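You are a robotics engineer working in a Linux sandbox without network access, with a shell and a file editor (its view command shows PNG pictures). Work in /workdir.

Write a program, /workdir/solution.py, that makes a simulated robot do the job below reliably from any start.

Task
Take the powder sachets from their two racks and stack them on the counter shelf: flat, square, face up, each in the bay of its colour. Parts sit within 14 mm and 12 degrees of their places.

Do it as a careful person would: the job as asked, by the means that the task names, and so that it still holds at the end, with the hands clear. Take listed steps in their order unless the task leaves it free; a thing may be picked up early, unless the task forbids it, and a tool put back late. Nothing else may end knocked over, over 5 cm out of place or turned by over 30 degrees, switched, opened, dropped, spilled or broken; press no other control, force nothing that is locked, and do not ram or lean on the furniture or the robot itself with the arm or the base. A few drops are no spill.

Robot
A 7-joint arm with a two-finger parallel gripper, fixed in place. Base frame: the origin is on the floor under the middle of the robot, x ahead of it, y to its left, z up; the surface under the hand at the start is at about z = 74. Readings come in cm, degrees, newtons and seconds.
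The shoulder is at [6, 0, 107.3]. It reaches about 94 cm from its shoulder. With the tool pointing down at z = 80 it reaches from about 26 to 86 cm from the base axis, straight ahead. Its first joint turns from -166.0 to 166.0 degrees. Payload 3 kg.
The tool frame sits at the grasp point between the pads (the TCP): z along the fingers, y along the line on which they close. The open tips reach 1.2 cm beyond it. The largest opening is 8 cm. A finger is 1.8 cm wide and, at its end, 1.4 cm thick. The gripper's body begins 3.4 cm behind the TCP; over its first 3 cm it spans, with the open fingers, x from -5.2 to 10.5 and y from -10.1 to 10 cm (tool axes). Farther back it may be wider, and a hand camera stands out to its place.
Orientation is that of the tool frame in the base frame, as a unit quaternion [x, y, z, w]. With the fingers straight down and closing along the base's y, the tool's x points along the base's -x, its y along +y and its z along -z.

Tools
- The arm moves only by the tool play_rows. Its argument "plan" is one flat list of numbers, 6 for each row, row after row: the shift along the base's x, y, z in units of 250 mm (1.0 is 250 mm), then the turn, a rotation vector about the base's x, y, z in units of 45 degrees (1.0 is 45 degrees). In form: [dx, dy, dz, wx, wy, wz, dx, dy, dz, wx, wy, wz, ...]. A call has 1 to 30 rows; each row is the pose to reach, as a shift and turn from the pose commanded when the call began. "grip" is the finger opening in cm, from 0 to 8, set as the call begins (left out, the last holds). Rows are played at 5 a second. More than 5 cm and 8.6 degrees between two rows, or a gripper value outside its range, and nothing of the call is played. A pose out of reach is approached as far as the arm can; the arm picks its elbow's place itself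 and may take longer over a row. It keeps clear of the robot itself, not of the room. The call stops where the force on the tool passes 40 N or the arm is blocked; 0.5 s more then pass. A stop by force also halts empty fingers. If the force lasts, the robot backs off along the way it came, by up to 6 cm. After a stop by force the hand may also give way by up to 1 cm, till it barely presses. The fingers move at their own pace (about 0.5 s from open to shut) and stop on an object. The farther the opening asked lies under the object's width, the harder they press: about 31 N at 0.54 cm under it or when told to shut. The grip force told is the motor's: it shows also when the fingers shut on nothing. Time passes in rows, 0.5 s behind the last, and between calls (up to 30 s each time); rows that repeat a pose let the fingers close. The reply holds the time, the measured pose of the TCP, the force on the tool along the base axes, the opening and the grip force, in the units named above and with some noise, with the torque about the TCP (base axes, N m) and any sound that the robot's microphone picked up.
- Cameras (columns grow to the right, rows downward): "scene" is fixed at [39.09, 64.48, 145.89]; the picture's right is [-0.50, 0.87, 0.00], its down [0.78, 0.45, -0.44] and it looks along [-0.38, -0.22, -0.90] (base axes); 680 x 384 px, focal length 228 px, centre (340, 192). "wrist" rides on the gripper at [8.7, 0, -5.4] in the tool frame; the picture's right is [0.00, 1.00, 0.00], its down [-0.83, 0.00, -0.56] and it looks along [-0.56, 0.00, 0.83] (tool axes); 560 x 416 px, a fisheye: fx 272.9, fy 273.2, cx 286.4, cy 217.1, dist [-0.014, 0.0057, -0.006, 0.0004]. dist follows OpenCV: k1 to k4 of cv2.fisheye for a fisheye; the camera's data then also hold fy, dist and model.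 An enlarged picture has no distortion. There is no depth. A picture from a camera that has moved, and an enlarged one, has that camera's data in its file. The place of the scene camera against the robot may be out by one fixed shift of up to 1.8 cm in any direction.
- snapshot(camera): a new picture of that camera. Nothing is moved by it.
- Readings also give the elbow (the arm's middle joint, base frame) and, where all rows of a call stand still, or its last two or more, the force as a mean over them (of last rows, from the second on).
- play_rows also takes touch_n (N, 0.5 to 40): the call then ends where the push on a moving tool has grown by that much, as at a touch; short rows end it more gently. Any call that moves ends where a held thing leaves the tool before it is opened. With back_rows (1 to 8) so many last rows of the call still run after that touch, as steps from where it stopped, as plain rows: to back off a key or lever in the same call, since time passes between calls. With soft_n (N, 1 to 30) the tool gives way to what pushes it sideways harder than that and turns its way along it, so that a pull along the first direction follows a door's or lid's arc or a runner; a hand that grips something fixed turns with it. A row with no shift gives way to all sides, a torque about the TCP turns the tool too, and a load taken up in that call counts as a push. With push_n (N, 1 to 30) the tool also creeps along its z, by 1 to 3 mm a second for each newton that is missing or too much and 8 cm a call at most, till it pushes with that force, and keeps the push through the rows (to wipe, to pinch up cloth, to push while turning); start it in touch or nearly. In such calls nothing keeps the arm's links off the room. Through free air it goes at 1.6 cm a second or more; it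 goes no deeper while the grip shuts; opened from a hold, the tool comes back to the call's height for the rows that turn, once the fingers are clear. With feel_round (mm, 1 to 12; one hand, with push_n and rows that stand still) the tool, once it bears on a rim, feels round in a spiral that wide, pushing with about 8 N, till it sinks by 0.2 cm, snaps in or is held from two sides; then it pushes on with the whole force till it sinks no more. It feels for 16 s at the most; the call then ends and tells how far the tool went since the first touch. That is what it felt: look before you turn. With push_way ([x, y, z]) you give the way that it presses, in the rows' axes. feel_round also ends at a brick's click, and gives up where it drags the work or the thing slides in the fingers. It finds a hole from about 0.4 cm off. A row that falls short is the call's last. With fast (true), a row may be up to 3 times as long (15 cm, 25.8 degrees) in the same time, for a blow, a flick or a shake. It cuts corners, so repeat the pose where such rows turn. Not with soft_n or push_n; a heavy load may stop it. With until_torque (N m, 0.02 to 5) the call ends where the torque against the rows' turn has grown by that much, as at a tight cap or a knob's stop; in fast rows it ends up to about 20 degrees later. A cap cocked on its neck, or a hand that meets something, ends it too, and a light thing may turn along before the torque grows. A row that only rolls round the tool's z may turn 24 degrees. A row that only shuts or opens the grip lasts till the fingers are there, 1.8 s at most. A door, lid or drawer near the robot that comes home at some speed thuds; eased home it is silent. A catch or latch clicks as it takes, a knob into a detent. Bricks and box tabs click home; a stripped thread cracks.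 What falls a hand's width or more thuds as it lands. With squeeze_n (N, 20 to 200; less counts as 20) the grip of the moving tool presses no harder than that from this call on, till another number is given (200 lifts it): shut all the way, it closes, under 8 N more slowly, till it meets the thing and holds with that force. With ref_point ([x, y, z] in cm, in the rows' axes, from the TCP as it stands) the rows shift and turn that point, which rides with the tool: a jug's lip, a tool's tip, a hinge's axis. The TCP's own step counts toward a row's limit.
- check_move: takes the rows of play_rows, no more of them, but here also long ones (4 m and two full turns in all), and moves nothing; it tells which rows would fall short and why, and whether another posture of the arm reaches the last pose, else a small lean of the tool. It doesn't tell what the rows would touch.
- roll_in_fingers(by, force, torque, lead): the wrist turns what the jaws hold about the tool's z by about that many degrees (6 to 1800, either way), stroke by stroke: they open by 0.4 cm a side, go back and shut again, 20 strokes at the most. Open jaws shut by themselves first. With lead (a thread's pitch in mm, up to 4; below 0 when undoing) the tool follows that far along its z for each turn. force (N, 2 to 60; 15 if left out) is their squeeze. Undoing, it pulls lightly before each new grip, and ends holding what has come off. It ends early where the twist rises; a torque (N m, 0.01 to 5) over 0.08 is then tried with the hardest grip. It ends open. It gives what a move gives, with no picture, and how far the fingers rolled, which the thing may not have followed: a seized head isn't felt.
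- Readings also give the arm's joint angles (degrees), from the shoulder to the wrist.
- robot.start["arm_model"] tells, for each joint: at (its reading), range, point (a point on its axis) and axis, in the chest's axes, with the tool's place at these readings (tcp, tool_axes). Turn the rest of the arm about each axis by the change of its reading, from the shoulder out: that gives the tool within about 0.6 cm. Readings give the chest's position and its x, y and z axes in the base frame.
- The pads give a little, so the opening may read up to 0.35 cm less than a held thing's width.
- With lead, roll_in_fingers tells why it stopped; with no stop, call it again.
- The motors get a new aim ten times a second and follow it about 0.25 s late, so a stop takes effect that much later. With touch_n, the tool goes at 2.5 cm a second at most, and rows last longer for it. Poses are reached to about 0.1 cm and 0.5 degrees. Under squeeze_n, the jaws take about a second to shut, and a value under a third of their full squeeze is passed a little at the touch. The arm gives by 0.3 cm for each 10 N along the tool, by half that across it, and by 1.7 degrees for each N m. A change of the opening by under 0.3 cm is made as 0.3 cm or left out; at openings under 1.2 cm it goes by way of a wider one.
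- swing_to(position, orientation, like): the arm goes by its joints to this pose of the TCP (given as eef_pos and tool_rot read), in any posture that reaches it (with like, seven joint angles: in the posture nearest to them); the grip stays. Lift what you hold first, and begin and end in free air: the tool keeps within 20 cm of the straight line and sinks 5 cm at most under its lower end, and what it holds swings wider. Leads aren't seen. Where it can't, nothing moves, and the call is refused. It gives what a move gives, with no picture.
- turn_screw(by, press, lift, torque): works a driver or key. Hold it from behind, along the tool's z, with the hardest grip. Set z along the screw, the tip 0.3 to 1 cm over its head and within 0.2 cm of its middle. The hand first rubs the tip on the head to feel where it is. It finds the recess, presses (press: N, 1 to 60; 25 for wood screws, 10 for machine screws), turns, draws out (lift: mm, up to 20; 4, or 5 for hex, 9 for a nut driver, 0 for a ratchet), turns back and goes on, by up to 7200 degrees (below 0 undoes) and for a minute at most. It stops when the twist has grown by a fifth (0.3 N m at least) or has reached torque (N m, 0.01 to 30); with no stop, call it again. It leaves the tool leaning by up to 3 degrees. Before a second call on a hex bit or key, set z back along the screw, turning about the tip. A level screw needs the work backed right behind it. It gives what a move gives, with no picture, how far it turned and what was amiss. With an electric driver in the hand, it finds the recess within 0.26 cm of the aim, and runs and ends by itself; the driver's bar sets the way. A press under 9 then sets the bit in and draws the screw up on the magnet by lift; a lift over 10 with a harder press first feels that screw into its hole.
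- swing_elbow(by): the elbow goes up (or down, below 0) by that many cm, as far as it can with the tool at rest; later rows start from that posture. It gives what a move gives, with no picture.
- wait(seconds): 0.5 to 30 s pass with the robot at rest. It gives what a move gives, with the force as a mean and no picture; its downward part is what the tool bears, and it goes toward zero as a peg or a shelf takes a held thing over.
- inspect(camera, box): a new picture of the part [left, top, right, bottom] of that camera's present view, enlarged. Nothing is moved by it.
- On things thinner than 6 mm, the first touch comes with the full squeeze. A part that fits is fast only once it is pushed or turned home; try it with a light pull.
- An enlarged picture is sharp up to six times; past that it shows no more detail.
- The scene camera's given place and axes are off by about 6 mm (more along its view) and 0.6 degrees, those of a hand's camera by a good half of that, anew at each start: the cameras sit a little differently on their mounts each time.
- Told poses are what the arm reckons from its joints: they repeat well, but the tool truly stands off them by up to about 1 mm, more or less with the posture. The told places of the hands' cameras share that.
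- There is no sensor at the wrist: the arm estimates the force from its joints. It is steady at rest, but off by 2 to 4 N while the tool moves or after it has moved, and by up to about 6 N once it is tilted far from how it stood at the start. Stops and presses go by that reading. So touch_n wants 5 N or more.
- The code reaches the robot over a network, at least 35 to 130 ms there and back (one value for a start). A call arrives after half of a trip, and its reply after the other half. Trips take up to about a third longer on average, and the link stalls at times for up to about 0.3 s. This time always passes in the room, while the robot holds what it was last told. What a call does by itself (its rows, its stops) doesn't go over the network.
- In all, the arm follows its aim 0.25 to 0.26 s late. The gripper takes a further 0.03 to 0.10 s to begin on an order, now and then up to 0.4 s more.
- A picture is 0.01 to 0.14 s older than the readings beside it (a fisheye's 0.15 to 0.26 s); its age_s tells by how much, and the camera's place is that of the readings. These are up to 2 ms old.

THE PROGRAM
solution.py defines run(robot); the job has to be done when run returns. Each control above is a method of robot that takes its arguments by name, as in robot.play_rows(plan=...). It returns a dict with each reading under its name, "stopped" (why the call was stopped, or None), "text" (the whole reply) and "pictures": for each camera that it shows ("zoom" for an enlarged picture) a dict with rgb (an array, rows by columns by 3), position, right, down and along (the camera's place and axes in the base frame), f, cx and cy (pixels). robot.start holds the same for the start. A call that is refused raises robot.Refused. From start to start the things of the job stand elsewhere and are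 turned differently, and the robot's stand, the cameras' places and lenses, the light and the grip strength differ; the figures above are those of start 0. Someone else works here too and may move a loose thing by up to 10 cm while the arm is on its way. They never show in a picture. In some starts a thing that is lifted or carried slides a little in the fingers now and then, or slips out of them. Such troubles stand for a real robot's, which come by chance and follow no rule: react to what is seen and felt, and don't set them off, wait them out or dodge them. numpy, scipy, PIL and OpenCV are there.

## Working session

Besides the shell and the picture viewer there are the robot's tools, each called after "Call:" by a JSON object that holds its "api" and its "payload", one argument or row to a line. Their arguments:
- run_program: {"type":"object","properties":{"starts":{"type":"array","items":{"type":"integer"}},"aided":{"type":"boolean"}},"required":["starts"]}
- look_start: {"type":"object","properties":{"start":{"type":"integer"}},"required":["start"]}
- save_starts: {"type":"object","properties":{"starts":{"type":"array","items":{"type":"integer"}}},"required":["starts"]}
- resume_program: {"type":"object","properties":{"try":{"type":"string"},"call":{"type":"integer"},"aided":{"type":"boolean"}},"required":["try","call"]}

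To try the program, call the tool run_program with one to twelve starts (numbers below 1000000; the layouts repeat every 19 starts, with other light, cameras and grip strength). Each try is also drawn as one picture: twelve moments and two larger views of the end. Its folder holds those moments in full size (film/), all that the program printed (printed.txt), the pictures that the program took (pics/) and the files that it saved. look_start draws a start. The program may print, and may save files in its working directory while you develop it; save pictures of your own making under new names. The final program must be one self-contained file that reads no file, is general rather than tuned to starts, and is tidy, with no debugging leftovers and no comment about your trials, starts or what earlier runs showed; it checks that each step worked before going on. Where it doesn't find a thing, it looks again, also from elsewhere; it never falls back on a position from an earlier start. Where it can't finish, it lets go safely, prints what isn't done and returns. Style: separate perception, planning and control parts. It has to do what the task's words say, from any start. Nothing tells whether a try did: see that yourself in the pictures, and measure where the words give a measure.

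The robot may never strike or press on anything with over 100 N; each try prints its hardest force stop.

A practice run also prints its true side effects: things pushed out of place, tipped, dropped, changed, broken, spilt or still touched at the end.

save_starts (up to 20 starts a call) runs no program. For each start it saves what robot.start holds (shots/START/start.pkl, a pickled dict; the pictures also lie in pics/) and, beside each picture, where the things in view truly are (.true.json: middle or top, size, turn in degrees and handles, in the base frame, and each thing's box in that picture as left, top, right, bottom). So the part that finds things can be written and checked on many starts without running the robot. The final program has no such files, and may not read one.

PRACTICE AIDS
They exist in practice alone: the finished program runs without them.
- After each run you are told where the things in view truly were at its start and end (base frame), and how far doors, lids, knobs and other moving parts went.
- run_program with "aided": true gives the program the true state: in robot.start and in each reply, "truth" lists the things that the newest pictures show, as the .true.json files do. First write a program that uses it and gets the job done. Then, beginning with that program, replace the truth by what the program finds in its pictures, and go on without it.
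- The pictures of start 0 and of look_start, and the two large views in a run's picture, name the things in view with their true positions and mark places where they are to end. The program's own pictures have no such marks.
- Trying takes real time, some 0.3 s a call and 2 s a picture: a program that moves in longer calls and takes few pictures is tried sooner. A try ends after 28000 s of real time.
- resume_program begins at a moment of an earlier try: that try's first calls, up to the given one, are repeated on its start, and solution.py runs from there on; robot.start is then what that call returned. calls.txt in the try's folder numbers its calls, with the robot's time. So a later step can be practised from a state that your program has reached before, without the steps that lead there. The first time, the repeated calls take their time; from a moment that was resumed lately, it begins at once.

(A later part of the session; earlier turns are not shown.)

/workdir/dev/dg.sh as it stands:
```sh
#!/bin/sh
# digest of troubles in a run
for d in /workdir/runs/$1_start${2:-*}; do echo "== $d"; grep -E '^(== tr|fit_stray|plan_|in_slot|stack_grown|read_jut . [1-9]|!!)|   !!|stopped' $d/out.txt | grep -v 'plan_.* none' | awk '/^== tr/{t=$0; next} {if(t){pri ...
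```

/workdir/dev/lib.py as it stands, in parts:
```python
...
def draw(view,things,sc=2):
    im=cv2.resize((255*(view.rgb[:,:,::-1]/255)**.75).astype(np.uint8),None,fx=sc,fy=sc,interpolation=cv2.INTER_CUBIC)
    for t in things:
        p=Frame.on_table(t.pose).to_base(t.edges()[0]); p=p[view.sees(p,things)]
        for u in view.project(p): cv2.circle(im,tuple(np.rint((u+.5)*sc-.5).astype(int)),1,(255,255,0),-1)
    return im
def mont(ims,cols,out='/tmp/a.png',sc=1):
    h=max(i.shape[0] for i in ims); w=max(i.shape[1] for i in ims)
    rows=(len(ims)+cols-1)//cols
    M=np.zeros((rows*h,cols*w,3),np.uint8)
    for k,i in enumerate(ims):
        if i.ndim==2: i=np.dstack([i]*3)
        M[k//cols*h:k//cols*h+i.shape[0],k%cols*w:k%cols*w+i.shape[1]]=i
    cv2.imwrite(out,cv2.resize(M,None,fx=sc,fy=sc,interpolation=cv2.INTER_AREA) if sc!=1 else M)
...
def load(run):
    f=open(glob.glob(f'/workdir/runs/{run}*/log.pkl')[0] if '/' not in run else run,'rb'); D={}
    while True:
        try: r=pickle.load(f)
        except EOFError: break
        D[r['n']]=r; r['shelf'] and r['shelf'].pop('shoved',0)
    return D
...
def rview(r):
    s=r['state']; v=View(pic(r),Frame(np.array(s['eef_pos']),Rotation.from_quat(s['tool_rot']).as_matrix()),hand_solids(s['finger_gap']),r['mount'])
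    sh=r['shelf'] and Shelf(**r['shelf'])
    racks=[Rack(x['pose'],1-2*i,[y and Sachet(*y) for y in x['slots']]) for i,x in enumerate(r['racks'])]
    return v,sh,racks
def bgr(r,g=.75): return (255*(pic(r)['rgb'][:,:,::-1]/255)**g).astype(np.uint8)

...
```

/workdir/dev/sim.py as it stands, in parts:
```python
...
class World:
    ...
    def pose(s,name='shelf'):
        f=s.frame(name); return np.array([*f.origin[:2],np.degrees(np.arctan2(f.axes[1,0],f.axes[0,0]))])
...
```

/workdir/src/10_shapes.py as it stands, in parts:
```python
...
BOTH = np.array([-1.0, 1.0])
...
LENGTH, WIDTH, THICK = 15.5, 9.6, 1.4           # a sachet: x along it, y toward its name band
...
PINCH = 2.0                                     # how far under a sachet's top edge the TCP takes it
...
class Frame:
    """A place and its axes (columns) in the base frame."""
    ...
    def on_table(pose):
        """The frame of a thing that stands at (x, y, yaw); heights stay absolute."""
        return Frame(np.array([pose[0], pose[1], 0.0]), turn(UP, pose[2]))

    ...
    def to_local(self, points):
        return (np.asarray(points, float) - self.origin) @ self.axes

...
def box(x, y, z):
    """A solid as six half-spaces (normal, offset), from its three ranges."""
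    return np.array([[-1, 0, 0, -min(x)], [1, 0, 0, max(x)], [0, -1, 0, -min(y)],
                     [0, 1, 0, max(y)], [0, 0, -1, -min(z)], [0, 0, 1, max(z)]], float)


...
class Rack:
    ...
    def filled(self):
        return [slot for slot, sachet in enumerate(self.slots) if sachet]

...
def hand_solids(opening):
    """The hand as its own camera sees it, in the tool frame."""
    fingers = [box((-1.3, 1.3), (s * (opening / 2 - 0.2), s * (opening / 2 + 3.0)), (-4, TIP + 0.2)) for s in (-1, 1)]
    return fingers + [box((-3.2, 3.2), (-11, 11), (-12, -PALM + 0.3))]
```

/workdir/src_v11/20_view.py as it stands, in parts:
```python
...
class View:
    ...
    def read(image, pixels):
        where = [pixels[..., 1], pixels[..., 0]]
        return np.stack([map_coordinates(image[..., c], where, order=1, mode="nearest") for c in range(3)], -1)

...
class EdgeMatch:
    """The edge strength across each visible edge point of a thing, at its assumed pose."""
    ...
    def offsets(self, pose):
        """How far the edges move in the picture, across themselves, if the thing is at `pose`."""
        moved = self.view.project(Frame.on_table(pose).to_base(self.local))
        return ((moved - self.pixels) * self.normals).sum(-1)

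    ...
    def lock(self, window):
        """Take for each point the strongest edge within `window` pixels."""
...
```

```bash
cd /workdir && dev/dg.sh 069 34 120; dev/dg.sh 069 37 120
```

```text
== /workdir/runs/069_start34
== transfer the left rack 6 0 [0, 0, 0] drawn 0.0
 #45 [33.7, 46.6, 89.9] stop: the held thing left the tool; the commanded pose is heard: thud
stack_grown True
== transfer the right rack 4 2 [3, 0, 1] drawn 0.0
 #124 [72.3, 24.9, 89.3] stop: the held thing left the tool; the commanded pose is 
!! SETBACK it slipped back into its slot
== transfer the left rack 8 1 [3, 0, 3] drawn 0.0
 #176 [31.1, 72.6, 88.6] stop: the held thing left the tool; the commanded pose is 
!! SETBACK it slipped back into its slot
== transfer the left rack 7 2 [3, 6, 3] drawn 0.0
 #315 [28.8, 70.1, 87.5] stop: the held thing left the tool; the commanded pose is 
!! SETBACK it slipped back into its slot
== transfer the right rack 8 0 [3, 6, 6] drawn 5.7
!! SETBACK the hand did not get to the shelf
!! SETBACK the hand did not get to the shelf
!! SETBACK the hand did not get to the shelf
!! SETBACK the hand did not get to the shelf
!! SETBACK the hand did not get to the shelf
!! SETBACK the hand did not get to the shelf
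 #417 [38.7, 37.4, 93.2] stop: the force on the tool changed by as much as was ask
stack_grown False
 fit 4 0.0 [-1.4 3.4 84.6 ] -61.8 80.5 down
 fit 8 0.1 [-0.0 0.6 85.8] 83.4 86.1 down
 fit 4 0.1 [-2.2 -3.7 85.6] 11.7 27.4 down
 fit 8 0.3 [-2.3 2.0 85.7] -0.5 75.3 up
plan_pinch ((-1.0), span=9.6, depth=2.0, offset=(0.0), doubt=1.0) 4.0 3.8 z [-0.0 -0.2 -0.9] [-2.3 2.8 88.4]
!! SETBACK it did not come up
stack_grown False
 fit 4 1.9 [-3.7 -5.8 84.0] 3.4 6.3 down
 fit 8 3.9 [-3.7 -5.8 84.0] 3.4 6.6 down
plan_pinch ((1.0), span=15.5, depth=1.2, offset=(0.0), doubt=1.0) 8.0 8.8 z [ 0.4 0.0 -0.8] [-8.9 -6.2 84.2]
!! SETBACK it did not come up
stack_grown False
 fit 4 1.9 [-2.1 -5.5 84.2] 4.8 7.4 down
plan_pinch ((1.0), span=9.6, depth=1.2, offset=(-6.5), doubt=1.0) 7.4 11.0 z [ 0.0 -0.5 -0.8] [-9.5 -2.1 84.2]
plan_pinch ((1.0), span=15.5, depth=1.2, offset=(0.0), doubt=1.0) 8.0 8.8 z [ 0.4 0.0 -0.8] [-8.4 -5. 84.2]
plan_pinch ((1.0), span=15.5, depth=1.2, offset=(0.0), doubt=1.0) 8.0 8.8 z [ 0.4 0.0 -0.8] [-8.7 -5.4 84.2]
plan_pinch ((1.0), span=15.5, depth=1.2, offset=(0.0), doubt=1.0) 8.0 8.8 z [ 0.4 0.0 -0.8] [-8.8 -6. 84.2]
plan_pinch ((1.0), span=15.5, depth=1.2, offset=(0.0), doubt=1.0) 8.0 8.8 z [ 0.4 0.0 -0.8] [-8.7 -6.6 84.2]
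plan_pinch ((1.0), span=15.5, depth=1.2, offset=(0.0), doubt=1.0) 8.0 8.8 z [ 0.4 0.0 -0.8] [-8.4 -7.1 84.2]
plan_pinch ((1.0), span=15.5, depth=1.2, offset=(0.0), doubt=1.0) 8.0 8.8 z [ 0.4 0.0 -0.8] [-8.5 -3.3 84.2]
plan_pinch ((1.0), span=15.5, depth=1.2, offset=(0.8), doubt=1.0) 8.0 9.2 z [ 0.4 0.0 -0.8] [-9.5 -3. 84.2]
plan_pinch ((1.0), span=15.5, depth=1.2, offset=(0.0), doubt=1.0) 8.0 8.8 z [ 0.4 0.0 -0.8] [-10.1 -4.9 84.2]
plan_pinch ((1.0), span=15.5, depth=1.2, offset=(0.0), doubt=1.0) 8.0 8.8 z [ 0.4 0.0 -0.8] [-10.3 -6. 84.2]
plan_pinch ((1.0), span=15.5, depth=1.2, offset=(0.0), doubt=1.0) 8.0 8.8 z [ 0.4 0.0 -0.8] [-10.1 -7.2 84.2]
plan_pinch ((1.0), span=15.5, depth=1.2, offset=(0.0), doubt=1.0) 8.0 8.8 z [ 0.4 0.0 -0.8] [-9.5 -8.1 84.2]
plan_pinch ((1.0), span=15.5, depth=1.2, offset=(0.0), doubt=1.0) 8.0 8.8 z [ 0.4 0.0 -0.8] [-8.5 -8.8 84.2]
plan_drag [-2.2 -5.6 86.1] [-3.2 -4.5 86.1]
 #540 [43.1, 33.9, 86.8] stop: the force on the tool changed by as much as was aske
 fit 4 1.9 [-3.2 -4.5 84.1] 5.5 6.0 down
plan_pinch ((1.0), span=15.5, depth=1.2, offset=(0.0), doubt=1.0) 8.0 8.8 z [ 0.4 0.0 -0.8] [-8.4 -5. 84.2]
!! SETBACK it did not come up
 fit 4 2.0 [-1.4 -4.7 84.3] 6.0 7.0 down
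 fit 8 4.0 [-1.4 -4.7 84.3] 5.5 7.4 down
plan_pinch ((1.0), span=9.6, depth=1.2, offset=(-6.5), doubt=1.0) 7.4 11.0 z [ 0.0 -0.5 -0.8] [-9.3 -1.7 84.2]
plan_pinch ((1.0), span=9.6, depth=1.2, offset=(-6.5), doubt=1.0) 7.4 11.0 z [ 0.0 -0.5 -0.8] [-9.6 -2.1 84.2]
plan_pinch ((1.0), span=15.5, depth=1.2, offset=(3.5), doubt=1.0) 8.0 10.6 z [ 0.4 0.0 -0.8] [-8.5 -1.7 84.2]
plan_pinch ((1.0), span=15.5, depth=1.2, offset=(3.5), doubt=1.0) 8.0 10.6 z [ 0.4 0.0 -0.8] [-8.4 -2.3 84.2]
plan_pinch ((1.0), span=9.6, depth=1.2, offset=(-6.5), doubt=1.0) 8.0 11.1 z [ 0.0 -0.4 -0.8] [-9.3 -4.2 84.2]
plan_pinch ((1.0), span=9.6, depth=2.0, offset=(-6.5), doubt=1.0) 7.2 10.4 z [ 0.0 -0.7 -0.7] [-9.3 -0.4 83.9]
plan_pinch ((1.0), span=15.5, depth=1.2, offset=(0.0), doubt=1.0) 8.0 8.8 z [ 0.4 0.0 -0.8] [-8.7 -3.2 84.2]
plan_pinch ((1.0), span=15.5, depth=1.2, offset=(-0.8), doubt=1.0) 8.0 9.2 z [ 0.4 0.0 -0.8] [-9.3 -5. 84.2]
plan_pinch ((1.0), span=15.5, depth=1.2, offset=(0.0), doubt=1.0) 8.0 8.8 z [ 0.4 0.0 -0.8] [-9.6 -5.3 84.2]
plan_pinch ((1.0), span=15.5, depth=1.2, offset=(0.0), doubt=1.0) 8.0 8.8 z [ 0.4 0.0 -0.8] [-9.4 -6.4 84.2]
plan_pinch ((1.0), span=15.5, depth=1.2, offset=(0.0), doubt=1.0) 8.0 8.8 z [ 0.4 0.0 -0.8] [-8.7 -7.4 84.2]
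plan_drag [-1.5 -4.8 86.1] [-3.6 -2.7 86.1]
 #602 [43.1, 35.0, 86.8] stop: the force on the tool changed by as much as was aske
stack_grown False
 fit 4 1.9 [-3.8 -2.8 84.0] 11.0 5.0 down
plan_pinch ((1.0), span=15.5, depth=1.2, offset=(0.0), doubt=1.0) 8.0 8.8 z [ 0.4 0.0 -0.8] [-9. -3.9 84.2]
!! SETBACK the hand did not get to the shelf
!! SETBACK the hand did not get to the shelf
!! SETBACK the hand did not get to the shelf
!! SETBACK the hand did not get to the shelf
!! SETBACK the hand did not get to the shelf
!! SETBACK the hand did not get to the shelf
 #661 [38.8, 37.4, 98.9] stop: the force on the tool changed by as much as was ask
stack_grown False
 fit 4 0.9 [-15.6 11.7 74.6] 89.2 0.3 down
 fit 8 2.0 [-15.7 11.6 74.5] 88.6 0.2 down
plan_pinch ((1.0), span=9.6, depth=1.2, offset=(1.6), doubt=1.0) 4.9 9.2 z [ 0.7 -0.0 -0.7] [-22.9 15.1 74.7]
plan_pinch ((1.0), span=9.6, depth=1.2, offset=(3.2), doubt=1.0) 6.4 9.3 z [ 0.7 -0.0 -0.7] [-23.2 15. 74.7]
plan_pinch ((-1.0), span=15.5, depth=1.2, offset=(-3.5), doubt=1.0) 8.0 10.6 z [ 0.1 0.4 -0.8] [-23.6 10.6 74.7]
plan_pinch ((1.0), span=9.6, depth=1.2, offset=(-1.6), doubt=1.0) 6.4 8.5 z [ 0.6 -0.1 -0.7] [-23.3 12.5 74.7]
plan_pinch ((1.0), span=15.5, depth=1.2, offset=(-3.5), doubt=1.0) 8.0 10.6 z [ 0.0 -0.4 -0.8] [-24.4 17.8 74.7]
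plan_pinch ((1.0), span=15.5, depth=2.0, offset=(-3.5), doubt=1.0) 8.0 10.0 z [ 0.1 -0.5 -0.8] [-24.6 15.6 74.4]
plan_pinch ((1.0), span=15.5, depth=2.0, offset=(-3.5), doubt=1.0) 8.0 10.0 z [ 0.1 -0.5 -0.8] [-24.3 13.9 74.4]
plan_pinch ((1.0), span=9.6, depth=1.2, offset=(0.0), doubt=1.0) 6.4 7.7 z [ 0.7 -0.0 -0.7] [-23. 16. 74.7]
plan_drag [-15.7 11.7 76.6] [-19.9 15.9 76.6]
 #697 [21.4, 36.6, 76.6] stop: the force on the tool changed by as much as was ask
stack_grown False
 fit 3 0.8 [-19.6 15.5 74.5] 87.9 0.2 down
plan_pinch ((1.0), span=9.6, depth=1.2, offset=(0.0), doubt=1.0) 6.4 7.7 z [ 0.7 -0.0 -0.7] [-23.3 17. 74.7]
plan_pinch ((1.0), span=9.6, depth=1.2, offset=(1.6), doubt=1.0) 6.4 8.5 z [ 0.7 -0.0 -0.7] [-23.2 15.9 74.7]
plan_drag [-19.6 15.5 76.6] [-20.2 16.9 76.6]
 #719 [16.0, 36.5, 76.6] stop: the force on the tool changed by as much as was ask
stack_grown False
 fit 3 0.7 [-20.0 16.6 74.5] 88.4 0.2 down
 fit 7 1.8 [-20.0 16.6 74.6] 87.9 1.0 down
plan_pinch ((1.0), span=9.6, depth=1.2, offset=(0.0), doubt=1.0) 6.4 7.7 z [ 0.7 -0.0 -0.7] [-23.1 16.8 74.7]
!! SETBACK the hand did not get to the shelf
stack_grown False
 fit 4 0.0 [-0.3 15.9 80.9] 1.0 80.4 up
 fit 8 0.1 [-0.4 16.1 80.9] 1.6 80.2 up
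 fit 4 0.0 [-0.5 15.9 80.4] 2.8 78.2 up
 fit 8 0.0 [23.6 39.3 78.2] -65.7 20.2 up
 fit 4 0.0 [-4.5 3.7 84.6] 74.7 65.9 down
 fit 4 0.1 [-0.4 16.5 79.1] 1.2 89.9 up
 fit 8 0.1 [-0.4 16.1 80.9 ] 0.4 80.4 up
plan_pinch ((-1.0), span=9.6, depth=2.0, offset=(1.6), doubt=1.0) 4.0 4.6 z [-0.0 0.1 -0.9] [-1.9 15.6 83.8]
 #871 [34.6, 47.9, 87.7] stop: the force on the tool changed by as much as was ask
stack_grown True
== /workdir/runs/069_start37
== transfer the right rack 6 2 [3, 0, 0] drawn 0.0
!! SETBACK the hand did not get to the shelf
== transfer the left rack 8 1 [3, 0, 3] drawn 0.0
!! SETBACK the hand did not get to the shelf
!! SETBACK the hand did not get to the shelf
== transfer the left rack 3 1 [3, 1, 3] drawn 2.7
!! SETBACK the hand did not get to the shelf
== transfer the right rack 7 1 [3, 3, 3] drawn 0.0
!! SETBACK the hand did not get to the shelf
!! SETBACK the hand did not get to the shelf
!! SETBACK the hand did not get to the shelf
!! SETBACK the hand did not get to the shelf
!! SETBACK the hand did not get to the shelf
!! SETBACK the hand did not get to the shelf
 #286 [42.4, 33.7, 87.1] stop: the force on the tool changed by as much as was aske
stack_grown False
 fit 4 0.3 [-2.8 0.3 83.4] -0.2 84.4 down
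 fit 8 0.4 [-2.7 0.3 83.6] -0.8 87.3 down
plan_pinch ((1.0), span=9.6, depth=2.0, offset=(0.0), doubt=1.0) 4.0 3.7 z [ 0.0 -0.0 -1. ] [-2.8 0.5 86.4]
!! SETBACK the hand did not get to the shelf
!! SETBACK the hand did not get to the shelf
stack_grown True
== transfer the right rack 5 1 [3, 4, 3] drawn 0.0
!! SETBACK the hand did not get to the shelf
== transfer the left rack 7 2 [3, 6, 3] drawn 0.0
!! SETBACK the hand did not get to the shelf
!! SETBACK the hand did not get to the shelf
!! SETBACK the hand did not get to the shelf
!! SETBACK the shelf was not to be seen
!! SETBACK the hand did not get to the shelf
!! SETBACK the hand did not get to the shelf
 #454 [42.4, 33.7, 91.6] stop: the force on the tool changed by as much as was ask
stack_grown False
 fit 4 0.0 [ 0.9 38.2 85.1] -72.8 46.5 down
 fit 4 0.1 [-3.2 -4. 85.2] -1.6 16.8 up
 fit 8 0.0 [ -5.5 -46.1 82.7] -47.6 54.6 down
 fit 4 0.2 [-2.9 3.8 85.5] -5.7 24.4 down
 fit 8 0.2 [-2.0 -1.9 85.7] 0.1 75.5 up
plan_pinch ((-1.0), span=9.6, depth=2.0, offset=(0.0), doubt=1.0) 4.0 3.8 z [ 0.0 0.2 -0.9] [-2.2 -2.6 88.5]
!! SETBACK it did not come up
stack_grown False
 fit 4 0.8 [-17.5 11.9 74.6] -1.5 1.5 down
 fit 8 2.0 [-17.5 12.0 74.6 ] -1.5 0.5 down
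plan_pinch ((-1.0), span=9.6, depth=2.0, offset=(-6.5), doubt=1.0) 7.2 10.4 z [ 0.0 0.7 -0.7] [-25.2 11. 74.4]
plan_pinch ((-1.0), span=9.6, depth=2.0, offset=(-6.5), doubt=1.0) 7.2 10.4 z [ 0.0 0.7 -0.7] [-25.6 10.5 74.4]
plan_pinch ((-1.0), span=9.6, depth=2.0, offset=(-6.5), doubt=1.0) 7.2 10.4 z [ 0.0 0.7 -0.7] [-25.7 10. 74.4]
plan_pinch ((-1.0), span=9.6, depth=2.0, offset=(-6.5), doubt=1.0) 7.2 10.4 z [ 0.0 0.7 -0.7] [-25.6 9.4 74.4]
plan_pinch ((-1.0), span=9.6, depth=2.0, offset=(-6.5), doubt=1.0) 7.2 10.4 z [ 0.0 0.7 -0.7] [-25.2 8.9 74.4]
plan_pinch ((-1.0), span=9.6, depth=1.2, offset=(-6.5), doubt=1.0) 8.0 11.1 z [ 0.0 0.4 -0.8] [-24.8 8.6 74.7]
plan_pinch ((-1.0), span=9.6, depth=2.0, offset=(-6.5), doubt=1.0) 7.2 10.4 z [ 0.0 0.7 -0.7] [-25.3 12.7 74.4]
plan_pinch ((-1.0), span=9.6, depth=2.0, offset=(-6.5), doubt=1.0) 7.2 10.4 z [ 0.0 0.7 -0.7] [-26.3 12.1 74.4]
plan_pinch ((-1.0), span=9.6, depth=2.0, offset=(-4.9), doubt=1.0) 7.2 9.6 z [ 0.0 0.7 -0.7] [-25.3 8.8 74.4]
plan_pinch ((1.0), span=9.6, depth=2.0, offset=(-6.5), doubt=1.0) 7.2 10.4 z [-0.0 -0.7 -0.7] [-26.2 12.4 74.4]
plan_pinch ((-1.0), span=9.6, depth=2.0, offset=(-6.5), doubt=1.0) 7.2 10.4 z [ 0.0 0.7 -0.7] [-25.3 7.2 74.4]
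plan_drag [-17.6 12. 76.6] [-20.3 10.9 76.6]
 #564 [23.5, 31.9, 76.7] stop: the force on the tool changed by as much as was ask
stack_grown False
 fit 4 1.2 [-20.1 10.9 74.5] -0.4 0.0 down
plan_pinch ((-1.0), span=9.6, depth=2.0, offset=(-4.9), doubt=1.0) 7.2 9.6 z [ 0. 0.7 -0.7] [-25.1 8.7 74.4]
!! SETBACK the hand did not get to the shelf
 #602 [50.8, 22.4, 86.5] stop: the force on the tool changed by as much as was ask
stack_grown False
 fit 4 0.1 [ 0.5 -16.3 80.3] 1.7 84.7 down
 fit 8 0.3 [ 0.7 -16.6 80.4 ] -1.0 84.3 down
plan_pinch ((1.0), span=9.6, depth=1.2, offset=(-1.6), doubt=1.0) 4.0 5.1 z [ 0.1 -0.1 -0.9] [ -1.5 -16.2 83.6]
 #647 [50.7, 27.2, 88.5] stop: the force on the tool changed by as much as was ask
stack_grown False
 fit 4 0.9 [ -1.1 -12.1 79.8] 0.0 3.7 down
plan_pinch ((1.0), span=15.5, depth=1.2, offset=(0.0), doubt=1.0) 8.0 8.8 z [ 0.4 0. -0.8] [ -9.1 -11. 79.8]
plan_pinch ((1.0), span=15.5, depth=1.2, offset=(0.0), doubt=1.0) 8.0 8.8 z [ 0.4 0. -0.8] [ -9.3 -12.1 79.8]
plan_pinch ((1.0), span=15.5, depth=1.2, offset=(0.0), doubt=1.0) 8.0 8.8 z [ 0.4 0. -0.8] [ -9.1 -13.3 79.8]
plan_pinch ((1.0), span=9.6, depth=2.0, offset=(6.5), doubt=1.0) 8.0 10.5 z [ 0.1 0.5 -0.8] [-10.7 -11.4 79.5]
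plan_pinch ((-1.0), span=15.5, depth=1.2, offset=(0.0), doubt=1.0) 7.4 8.7 z [ 0.5 0.1 -0.8] [ -9.7 -13.3 79.8]
plan_pinch ((-1.0), span=15.5, depth=1.2, offset=(0.0), doubt=1.0) 8.0 8.8 z [ 0.4 0.1 -0.8] [ -9. -14.4 79.8]
plan_pinch ((1.0), span=15.5, depth=1.2, offset=(0.0), doubt=1.0) 8.0 8.8 z [ 0.4 0. -0.8] [-10.8 -12.1 79.8]
plan_drag [ -1.1 -12.1 81.7] [ -3.9 -11. 81.7]
 #673 [52.3, 26.4, 81.6] stop: the force on the tool changed by as much as was ask
 fit 4 0.8 [ -3.9 -11.2 79.6] -1.4 4.1 down
plan_pinch ((1.0), span=15.5, depth=1.2, offset=(0.0), doubt=1.0) 8.0 8.8 z [ 0.4 -0.0 -0.8] [ -9.1 -11.1 79.8]
 #707 [53.0, 27.4, 93.9] stop: the force on the tool changed by as much as was aske
stack_grown True
== transfer the right rack 3 0 [4, 6, 6] drawn 0.9
!! SETBACK the hand did not get to the shelf
!! SETBACK the hand did not get to the shelf
!! SETBACK the hand did not get to the shelf
!! SETBACK the hand did not get to the shelf
!! SETBACK the hand did not get to the shelf
!! SETBACK the hand did not get to the shelf
 #845 [42.4, 33.9, 91.6] stop: the force on the tool changed by as much as was ask
stack_grown False
 fit 4 0.0 [ 0.9 8.1 80.1] 1.4 68.7 up
 fit 4 0.2 [-2.7 -4.0 85.2] 9.7 20.8 up
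 fit 8 0.1 [-3.0 -0.7 84.9] 4.5 76.0 up
 fit 4 0.2 [-3.1 3.9 85.6] -5.0 27.6 down
 fit 8 0.4 [-3.3 0.8 86.9] -0.6 84.7 down
plan_pinch ((1.0), span=9.6, depth=2.0, offset=(0.0), doubt=1.0) 4.0 3.7 z [ 0.0 -0.0 -1. ] [-3.4 1.1 89.7]
!! SETBACK the hand did not get to the shelf
!! SETBACK the hand did not get to the shelf
!! SETBACK the shelf was not to be seen
!! SETBACK the hand did not get to the shelf
!! SETBACK the hand did not get to the shelf
!! SETBACK the hand did not get to the shelf
 #966 [41.7, 38.5, 89.6] stop: the force on the tool changed by as much as was ask
stack_grown False
 fit 4 0.2 [ 0.2 5.3 85.7] -73.2 82.4 down
 fit 8 0.9 [-0.8 5.5 87.8] -70.6 83.2 down
plan_pinch ((1.0), span=9.6, depth=2.0, offset=(0.0), doubt=1.0) 4.0 3.9 z [-0.0 -0.3 -0.9] [-0.8 6.4 90.5]
!! SETBACK the hand did not get to the shelf
!! SETBACK the hand did not get to the shelf
!! SETBACK the hand did not get to the shelf
!! SETBACK the hand did not get to the shelf
!! SETBACK the hand did not get to the shelf
!! SETBACK the hand did not get to the shelf
 #1039 [42.3, 33.8, 92.2] stop: the force on the tool changed by as much as was ask
stack_grown False
 fit 4 0.0 [ 0.3 8.2 80.9] 1.9 70.7 up
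 fit 4 0.2 [-3.5 -4.1 85.6] 7.2 27.5 up
 fit 8 0.1 [-3.8 -0.1 85.3] 0.2 83.5 down
 fit 4 0.2 [-3.6 4.4 85.7 ] -7.3 35.4 down
 fit 8 0.3 [-3.8 0.9 86.9] -1.9 85.8 down
plan_pinch ((1.0), span=9.6, depth=1.2, offset=(0.0), doubt=1.0) 4.0 4.2 z [ 0.0 -0.0 -1. ] [-4. 1.2 90.6]
!! SETBACK the hand did not get to the shelf
!! SETBACK the hand did not get to the shelf
!! SETBACK the hand did not get to the shelf
!! SETBACK the hand did not get to the shelf
!! SETBACK the hand did not get to the shelf
!! SETBACK the hand did not get to the shelf
 #1160 [41.7, 38.5, 90.7] stop: the force on the tool changed by as much as was ask
stack_grown False
 fit 4 0.2 [ 0.1 5.5 85.8] -72.1 81.5 down
 fit 8 0.9 [-0.9 5.5 87.8] -69.6 81.7 down
plan_pinch ((1.0), span=9.6, depth=2.0, offset=(-1.6), doubt=1.0) 4.0 4.7 z [-0.0 -0.3 -0.9] [-1.3 7.9 90. ]
 #1203 [38.4, 44.2, 88.2] stop: the force on the tool changed by as much as was ask
stack_grown True
```

```bash
cd /workdir && for s in 34 37 39; do echo == $s; grep -B4 -m2 "did not get to the shelf" runs/069_start$s/out.txt | cut -c1-260; done; grep -h "out of reach\|REFUSED" runs/069_start*/out.txt | sed -E 's/.*q \[[^]]*\]//; s/[0-9]+/N/g' | sort | uniq -c
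```

```text
== 34
best_fit the shelf 0.266 [39.01 39.51 27.27] [ -1.91   0.07 -17.56]
   #389 swing 662.8 [38.78, 37.27, 103.99] F [-0.8, -0.1, -0.5] g 1.22 30.5 q [43, -2, 6, 125, 1, 66, 3] 
   #391 pic
best_fit the shelf 0.621 [40.85 39.44 44.75] [-0.07  0.   -0.08]
!! SETBACK the hand did not get to the shelf
--
best_fit the shelf 0.525 [40.94 39.33 44.88] [ 0.1  -0.11  0.14]
   #394 swing 674.6 [38.68, 37.34, 104.03] F [-0.1, 0.7, -1.6] g 1.22 30.3 q [45, -2, 3, 124, 0, 66, 4] 
   #396 pic
best_fit the shelf 0.605 [40.84 39.46 44.75] [-0.01  0.01 -0.  ]
!! SETBACK the hand did not get to the shelf
== 37
best_fit the shelf 0.354 [49.3  31.11 44.89] [ 4.81 -4.77 -0.18]
   #102 swing 167.3 [42.39, 33.83, 104.03] F [0.5, -1.5, -2.6] g 1.22 35.8 q [25, -2, 18, 124, 0, 66, -2] 
   #104 pic
best_fit the shelf 0.625 [44.43 35.88 45.  ] [-0.06 -0.01 -0.07]
!! SETBACK the hand did not get to the shelf
--
best_fit the shelf 0.436 [44.49 35.99 45.51] [-0.02  0.13  0.47]
   #175 swing 295.9 [42.42, 33.75, 104.04] F [-0.6, -1.1, -3.1] g 1.22 36.1 q [44, -2, -1, 125, 0, 66, -2] 
   #177 pic
best_fit the shelf 0.557 [44.45 35.85 45.  ] [-0.06 -0.01 -0.04]
!! SETBACK the hand did not get to the shelf
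== 39
best_fit the shelf 0.543 [33.7  39.47 45.01] [-0.11  0.06 -0.27]
   #358 swing 607.5 [30.98, 42.25, 102.02] F [0.5, -1.6, -2.7] g 1.25 35.0 q [55, -6, 4, 134, 1, 52, 104] 
   #360 pic
best_fit the shelf 0.601 [33.79 39.38 45.11] [-0.03 -0.04 -0.17]
!! SETBACK the hand did not get to the shelf
--
best_fit the shelf 0.529 [33.67 39.46 45.15] [-0.09 -0.04 -0.02]
   #385 swing 656.2 [30.91, 42.33, 101.96] F [0.8, -2.3, -2.9] g 1.25 35.2 q [52, -6, 8, 134, 1, 52, 104] 
   #387 pic
best_fit the shelf 0.565 [33.71 39.41 44.98] [-0.05 -0.09 -0.19]
!! SETBACK the hand did not get to the shelf
```

```bash
cd /workdir && grep -B12 -m1 "did not get to the shelf" runs/069_start37/out.txt | cut -c1-150;  grep -B8 -m1 "did not get to the shelf" runs/069_start34/out.txt | cut -c1-150; python3 - <<'EOF'
exec(open('/workdir/dev/lib.py').read())
import re
for s in range(31,43):
    t=open(f'runs/069_start{s}/out.txt').read()
    S=np.array([float(x) for x in re.findall(r'best_fit the shelf ([0-9.]+)',t)]); R=np.array([float(x) for x in re.findall(r'best_fit the \w+ rack ([0-9.]+)',t)])
    print(s,'shelf',len(S),np.percentile(S,[0,10,50,90]),'rack',len(R),np.percentile(R,[0,10,50,90]), re.findall(r'calibrate .*\] ([0-9.]+) \d',t))
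ims=[]
for s,ns in ((37,(101,174)),(34,(388,)),(39,(357,)),(31,(101,))):
    D=load(f'/workdir/runs/069_start{s}/log.pkl')
    for n in ns:
        r=D[max(k for k in D if k<=n)]; v,sh,racks=rview(r); ims.append(draw(v,[sh],1))
mont(ims[:4],2)
EOF
```

```text
   #95 play_ 155.4 [76.28, 20.26, 83.31] F [0.1, -1.0, -0.9] g 2.35 0.0 q [16, 49, -1, 80, 1, 51, 60] 
   #96 play_ 157.6 [76.21, 20.27, 82.05] F [-0.3, 0.7, -1.8] g 1.73 0.1 q [17, 50, -1, 80, 1, 50, 61] 
   #97 play_ 159.0 [76.2, 20.27, 82.07] F [-1.3, -0.5, -1.0] g 1.22 36.8 q [17, 50, -1, 80, 1, 50, 61] 
   #98 pic
   #99 play_ 161.5 [76.25, 20.28, 94.24] F [-0.1, 0.9, -3.5] g 1.22 35.7 q [17, 40, -1, 79, 1, 61, 61] 
   #100 play_ 164.3 [54.26, 26.11, 96.03] F [-0.5, 0.2, -2.7] g 1.22 35.9 q [20, 7, 11, 128, -25, 44, 4] 
   #101 pic
best_fit the shelf 0.546 [44.5  35.92 44.93] [ 0.01  0.04 -0.13]
best_fit the shelf 0.354 [49.3  31.11 44.89] [ 4.81 -4.77 -0.18]
   #102 swing 167.3 [42.39, 33.83, 104.03] F [0.5, -1.5, -2.6] g 1.22 35.8 q [25, -2, 18, 124, 0, 66, -2] 
   #104 pic
best_fit the shelf 0.625 [44.43 35.88 45.  ] [-0.06 -0.01 -0.07]
!! SETBACK the hand did not get to the shelf
   #386 play_ 650.6 [78.03, 31.08, 94.28] F [-1.9, 0.4, 0.3] g 1.24 30.0 q [24, 55, 0, 52, 1, 74, 67] 
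   #387 play_ 656.5 [31.13, 49.34, 96.04] F [-0.2, 1.0, -1.0] g 1.22 29.5 q [5, 14, 56, 128, 6, 41, -170] 
   #388 pic
best_fit the shelf 0.485 [40.93 39.38 44.87] [ 0.02 -0.06  0.05]
best_fit the shelf 0.266 [39.01 39.51 27.27] [ -1.91   0.07 -17.56]
   #389 swing 662.8 [38.78, 37.27, 103.99] F [-0.8, -0.1, -0.5] g 1.22 30.5 q [43, -2, 6, 125, 1, 66, 3] 
   #391 pic
best_fit the shelf 0.621 [40.85 39.44 44.75] [-0.07  0.   -0.08]
!! SETBACK the hand did not get to the shelf
31 shelf 44 [0.56 0.63 0.8  0.9 ] rack 31 [0.64 0.72 0.8  0.87] ['0.711']
32 shelf 44 [0.68 0.74 0.81 0.88] rack 33 [0.65 0.7  0.81 0.86] ['0.822']
33 shelf 44 [0.38 0.72 0.82 0.91] rack 41 [0.62 0.65 0.73 0.8 ] ['0.867']
34 shelf 118 [0.27 0.49 0.65 0.78] rack 37 [0.6  0.67 0.71 0.8 ] ['0.815']
35 shelf 38 [0.52 0.69 0.74 0.83] rack 32 [0.66 0.67 0.72 0.82] ['0.78']
36 shelf 44 [0.56 0.64 0.76 0.89] rack 35 [0.71 0.77 0.84 0.92] ['0.694']
37 shelf 268 [0.17 0.47 0.55 0.65] rack 32 [0.56 0.64 0.73 0.79] ['0.665']
38 shelf 44 [0.45 0.77 0.87 0.98] rack 37 [0.68 0.71 0.77 0.86] ['0.863']
39 shelf 54 [0.5  0.53 0.62 0.73] rack 32 [0.59 0.62 0.69 0.79] ['0.756']
40 shelf 45 [0.74 0.78 0.82 0.88] rack 34 [0.66 0.69 0.77 0.83] ['0.839']
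41 shelf 47 [0.71 0.74 0.83 0.91] rack 46 [0.64 0.68 0.75 0.8 ] ['0.836']
42 shelf 44 [0.45 0.76 0.84 0.89] rack 30 [0.64 0.65 0.75 0.81] ['0.844']
```

View /tmp/a.png

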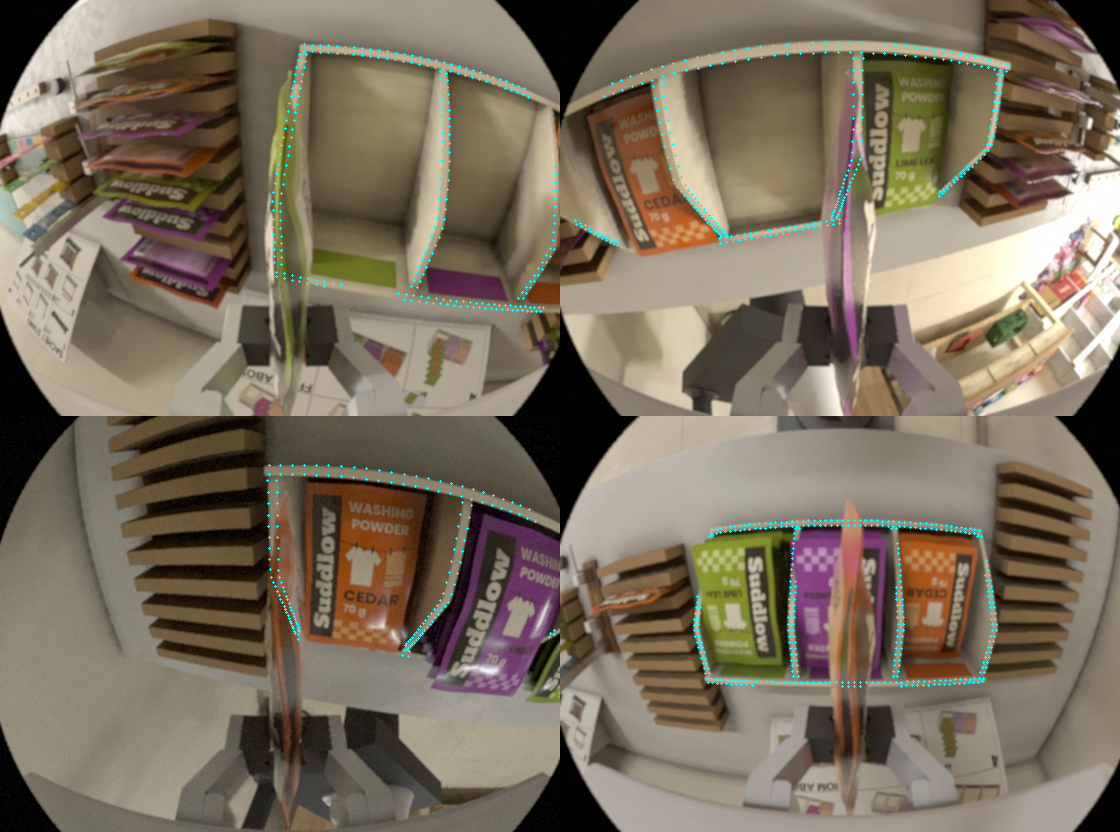

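```bash
cd /workdir && export OMP_NUM_THREADS=1; python3 - <<'EOF'
exec(open('/workdir/dev/lib.py').read())
for s in (37,39,34,38):
    D=load(f'/workdir/runs/069_start{s}/log.pkl'); F=[];W=[];sup=[]
    for k,r in list(D.items())[:70]:
        if not r['shelf'] or not r['shelf']['colours'] or not 0.5<r['state']['finger_gap']<1.5 or r['state']['eef_pos'][2]<90: continue
        v,sh,racks=rview(r); row=[]
        for extra in ([],[box(LENGTH/2*BOTH,.5*BOTH,(0,WIDTH-PINCH))]):
            v.hand=hand_solids(1.2)+extra; m=EdgeMatch(v,sh,racks,np.zeros(3)).lock(2.5); e=m.found-m.offsets(sh.pose)
            row+=[((m.weight>0)&(abs(e)<t)).sum()/max(80,len(e)) for t in (1,1.3,1.6)]
        F+=list(e[m.weight>0]); W+=list(m.weight>0); sup.append(row)
    print(s,'has edge %.2f'%np.mean(W),'resid',np.percentile(F,[10,25,50,75,90]),'min',np.min(sup,0),'med',np.median(sup,0))
ims=[]
for s,n in ((35,182),(41,345),(41,350),(41,338)):
    D=load(f'/workdir/runs/069_start{s}/log.pkl'); ims.append(bgr(D[max(k for k in D if k<=n)]))
mont(ims,2)
D=load(f'/workdir/runs/069_start41/log.pkl'); v,sh,racks=rview(D[max(k for k in D if k<=345)]); F=Frame.on_table(sh.pose)
for r in racks: print(F.to_local([*r.pose[:2],0]),r.pose[2]-sh.pose[2],r.filled())
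for lay,L in pickle.load(open('dev/layouts.pkl','rb')).items():
    F=Frame.on_table(L['shelf']['pose']); print(lay,*[f"({F.to_local([*x['pose'][:2],0])[0]:.0f},{abs(F.to_local([*x['pose'][:2],0])[1])-26.45:.1f},{x['pose'][2]-L['shelf']['pose'][2]:.0f})" for x in L['racks']],end='; ')
EOF
```

```text
37 has edge 0.79 resid [-1.45 -1.01 -0.52  0.01  0.43] min [0.18 0.21 0.31 0.21 0.25 0.36] med [0.53 0.62 0.68 0.58 0.68 0.73]
39 has edge 0.90 resid [-1.52 -1.06 -0.58 -0.09  0.48] min [0.37 0.54 0.62 0.39 0.57 0.66] med [0.58 0.7  0.77 0.61 0.75 0.83]
34 has edge 0.93 resid [-1.48 -0.98 -0.43 -0.02  0.55] min [0.4  0.47 0.56 0.45 0.52 0.61] med [0.59 0.68 0.75 0.66 0.74 0.83]
38 has edge 0.92 resid [-1.46 -1.03 -0.24  0.5   1.12] min [0.15 0.36 0.62 0.16 0.38 0.67] med [0.51 0.68 0.79 0.55 0.76 0.86]
[ 0.91 32.18  0.  ] 15.34750858712988 []
[ -0.8  -35.21   0.  ] 3.480159833797515 [1, 3]
10 (5,4.8,9) (3,5.5,10); 11 (8,7.9,-9) (2,4.9,12); 4 (-2,7.9,-7) (-1,6.4,-15); 6 (2,4.9,1) (-2,8.3,-5); 8 (-1,8.1,-5) (-3,7.6,6); 9 (-0,7.9,4) (2,7.4,-11); 0 (10,4.7,-1) (5,3.9,-4); 12 (0,6.8,-13) (1,6.1,-2); 14 (3,8.1,-7) (1,7.1,-13); 16 (2,4.8,7) (1,3.6,1); 13 (1,8.2,-12) (7,5.3,-2); 3 (1,5.6,15) (-1,8.8,3); 17 (1,8.1,-14) (2,4.0,-7); 1 (-4,3.2,1) (9,5.2,3); 18 (9,4.7,1) (4,7.1,0); 15 (3,3.3,2) (12,6.0,1); 2 (2,6.8,-10) (3,6.3,5); 7 (3,5.3,-10) (10,6.2,-3); 5 (5,4.0,2) (-2,4.0,3); 
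```

View /tmp/a.png

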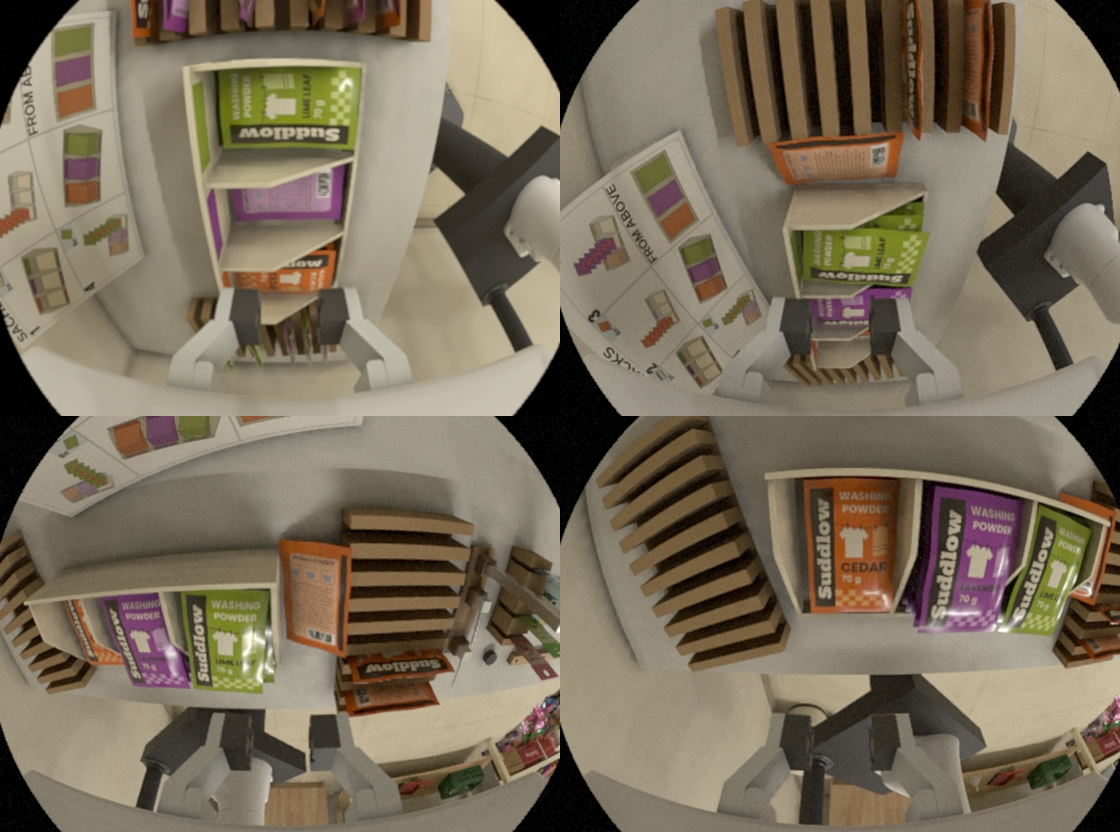

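```bash
cd /workdir && grep -n -A32 "^def plan_scoop\|^def scoops" src_v9/40_plan.py | cut -c1-170 | head -70; grep -n -A22 "def scoop" src_v9/60_job.py | cut -c1-150; for r in 047 048 049 050 051 052 053 054 055; do echo $r; grep -h -E "^TT" runs/${r}_*/out.txt | cut -c1-130 | tail -4; done
```

```text
362:def plan_scoop(shelf, stray, relief, kinematics):
363-    """The way to take up a stray that lies flat and lengthwise on a stack, or None."""
364-    (x, y, z), yaw, slope = in_shelf(shelf, stray)
365-    bay = shelf.bay_at(y)
366-    in_bay = abs(x) < BAY_DEEP and abs(y - shelf.bay_y(bay)) < 3 and abs(yaw) < 35
367-    if not in_bay or not shelf.counts[bay] or z > min(shelf.level(bay) + 2.5, WALL_TOP - 0.7) or slope > 15:
368-        return None
369-    for lean, side in product((20.0, 15.0), BOTH):
370-        scoop = Scoop(shelf, stray, side, lean)
371-        if passable([scoop.pushing[0], *scoop.raising[::4], scoop.raising[-1]], body_points(), relief, kinematics):
372-            return scoop
373-    return None
374-
375-
376-def astride_wall(pose, bay):
377-    """The tool ready to pinch the top of the back wall of a shelf that stands at this pose."""
378-    return downward(Frame.on_table(pose).to_base((BAY_DEEP + WALL / 2, Shelf.bay_y(bay), BACK_TOP + 0.5)), pose[2] + 90)
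379-
380-
381-def plan_draw_back(shelf):
382-    """Where to pinch a shelf that has been shoved, and where to draw it to; None while the shove is small."""
383-    ways = [(astride_wall(shelf.pose, bay), astride_wall(shelf.pose - shelf.shoved, bay)) for bay in range(BAYS)]
384-    off = [np.linalg.norm(there.origin - here.origin) for here, there in ways]
385-    return ways[BAYS // 2 if min(off) > 0.6 * max(off) else np.argmax(off)] if max(off) > 2.5 else None
386-
387-
338:    def scoop_up(self, scoop):
339-        arm, (first, *pushing) = self.arm, scoop.pushing
340-        if not self.reach_down(first, WIDE_OPENING) or not arm.move(*pushing, step=0.4, spin=2.0, touch_n=12):
341-            raise Setback("the fingers met something on their way to it")
342-        arm.move(*scoop.raising, step=0.8)
343-        return self.lift_stray(scoop.hold)
344-
345-    def push_along(self, path):
346-        if self.reach_down(path[0], 0):
347-            self.arm.move(*path[1:], step=0.5, touch_n=8)
348-        self.arm.move(self.arm.tool.toward(path[0], 0.2))
349-
350-    def draw_back(self, here, there):
351-        if self.reach_down(here, PICK_OPENING):
352-            self.arm.grip(0)
353-            self.arm.move(there, step=0.3, touch_n=20)
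354-
355-    def take_up(self, stray, colour, tried):
356-        """Take up a stray as its place allows; gives the hold on it, or None if it was only pushed to a better place."""
357-        kinematics, relief = self.arm.kinematics, self.survey.relief_round(stray.origin)
358-        for rack in self.survey.racks:
359-            if found := in_slot(rack, stray, colour):
360-                slot, rack.slots[slot] = found
047
TT now [-14.19  -2.09  74.7 ] -89.677 0 [41.82 47.42 45.68]
TT variant (0, ((0, 20, 60, 100), (0.2, 0.4, 0.7, 0.8)), 0.8, 98)
TT flipped True [-9.  -2.2 84.6] [-0.9, -1.0, 1.2]
TT now [-14.2   -2.19  74.7 ] -89.841 0 [41.92 47.51 45.84]
048
TT   at 20 [-13.   -1.8  79.6] [-4.3 -1.1  0.5] [-12.29  -1.84  75.9 ] 23
TT   at 40 [-11.1  -1.9  82.5] [-3.   0.9  1. ] [-11.44  -1.86  77.2 ] 42
TT   at 60 [-8.6 -1.8 84.4] [-1.1  1.2 -1. ] [-12.78  -1.76  74.7 ] 0
TT now [-14.28  -1.57  74.7 ] -89.397 0 [43.11 48.88 47.4 ]
049
TT infeasible 35
TT shelf moved [-0.02  0.01 -0.13]
TT [-18.   -1.6  74.7] 21 (0.4, 1.0, 1.7, 2.2) (55, 75) 1.0 -> True [-1.8, 0.7, 0.3] gap 0.0 (array([ 0.42, -2.77,  6.1 ]), 0)
TT shelf moved [3.03 3.56 3.36]
050
TT shelf moved [0.89 0.82 0.63]
TT [-14.2  -0.7  74.7] 11 (0.4, 1.0, 1.7, 2.2) (78, 88) 1.0 -> True [0.0, 1.2, -0.2] gap 0.0 (array([-0.11, -5.99,  5.85]), 0)
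TT shelf moved [2.02 2.09 1.98]
TT [-14.2  -0.9  74.7] 11 (0.3, 0.7, 1.1, 1.3) (78, 88) 1.0 -> True [1.4, 2.5, 0.6] gap 0.0 (array([ 0.01, -5.82,  5.89]), 0)
051
TT 80 [-11.76  -1.1   74.7 ] 0 seam in tool [  0.16 -11.37  10.75] [-0.5  1.5  0.1]
TT down True
TT corner 0.0 0.7 [1.84 2.83 0.  ]
TT lift 2 0.0 (array([-12.3,   2. ,  74.7]), 0)
052
TT shelf moved [0.02 0.01 0.07]
TT efforts [inf, inf]
TT shelf moved [0.02 0.01 0.07]
TT efforts [inf, inf]
053
054
TT 60 True [-11.82  18.85  80.9 ] 61 seam [ 2.65 -3.49 -1.18] [ 1.6  1.1 -0.9]
TT 70 True [-10.34  18.92  81.5 ] 73 seam [ 2.54 -2.89 -1.82] [1.  1.4 0.3]
TT shelf moved [ 0.54  0.48 -1.84]
TT efforts [inf, inf]
055
TT lifted [ 2.  33.9 97.6] F [ 1.5 -0.8 -2.2] achet [-0.31 11.44 75.5 ] y180 t0 [74.8, 76.2] | achet [-0.35 -0.44 75.5 ] y180 t0 [
TT stood [-1.7 10.3 84. ] F [ 2.3 -1.8 -1. ] achet [-0.02  9.92 82.5 ] y-8 t74 [77.4, 87.6] | achet [-0.22 11.41 75.5 ] y180 t0 [7
TT tipped [-1.6 13.4 82.5] F [ 0.8 -0.5 -1.1] achet [ 0.2  11.27 77.  ] y-0 t0 [76.2, 77.7] | achet [-0.22 11.83 75.5 ] y179 t0 [7
TT {} [ -0.1  12.  101.5] F [ 0.3 -1.8 -1.3] achet [ 0.12 11.3  77.  ] y-0 t0 [76.2, 77.7] | achet [-0.3  11.87 75.5 ] y179 t0 [74
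```

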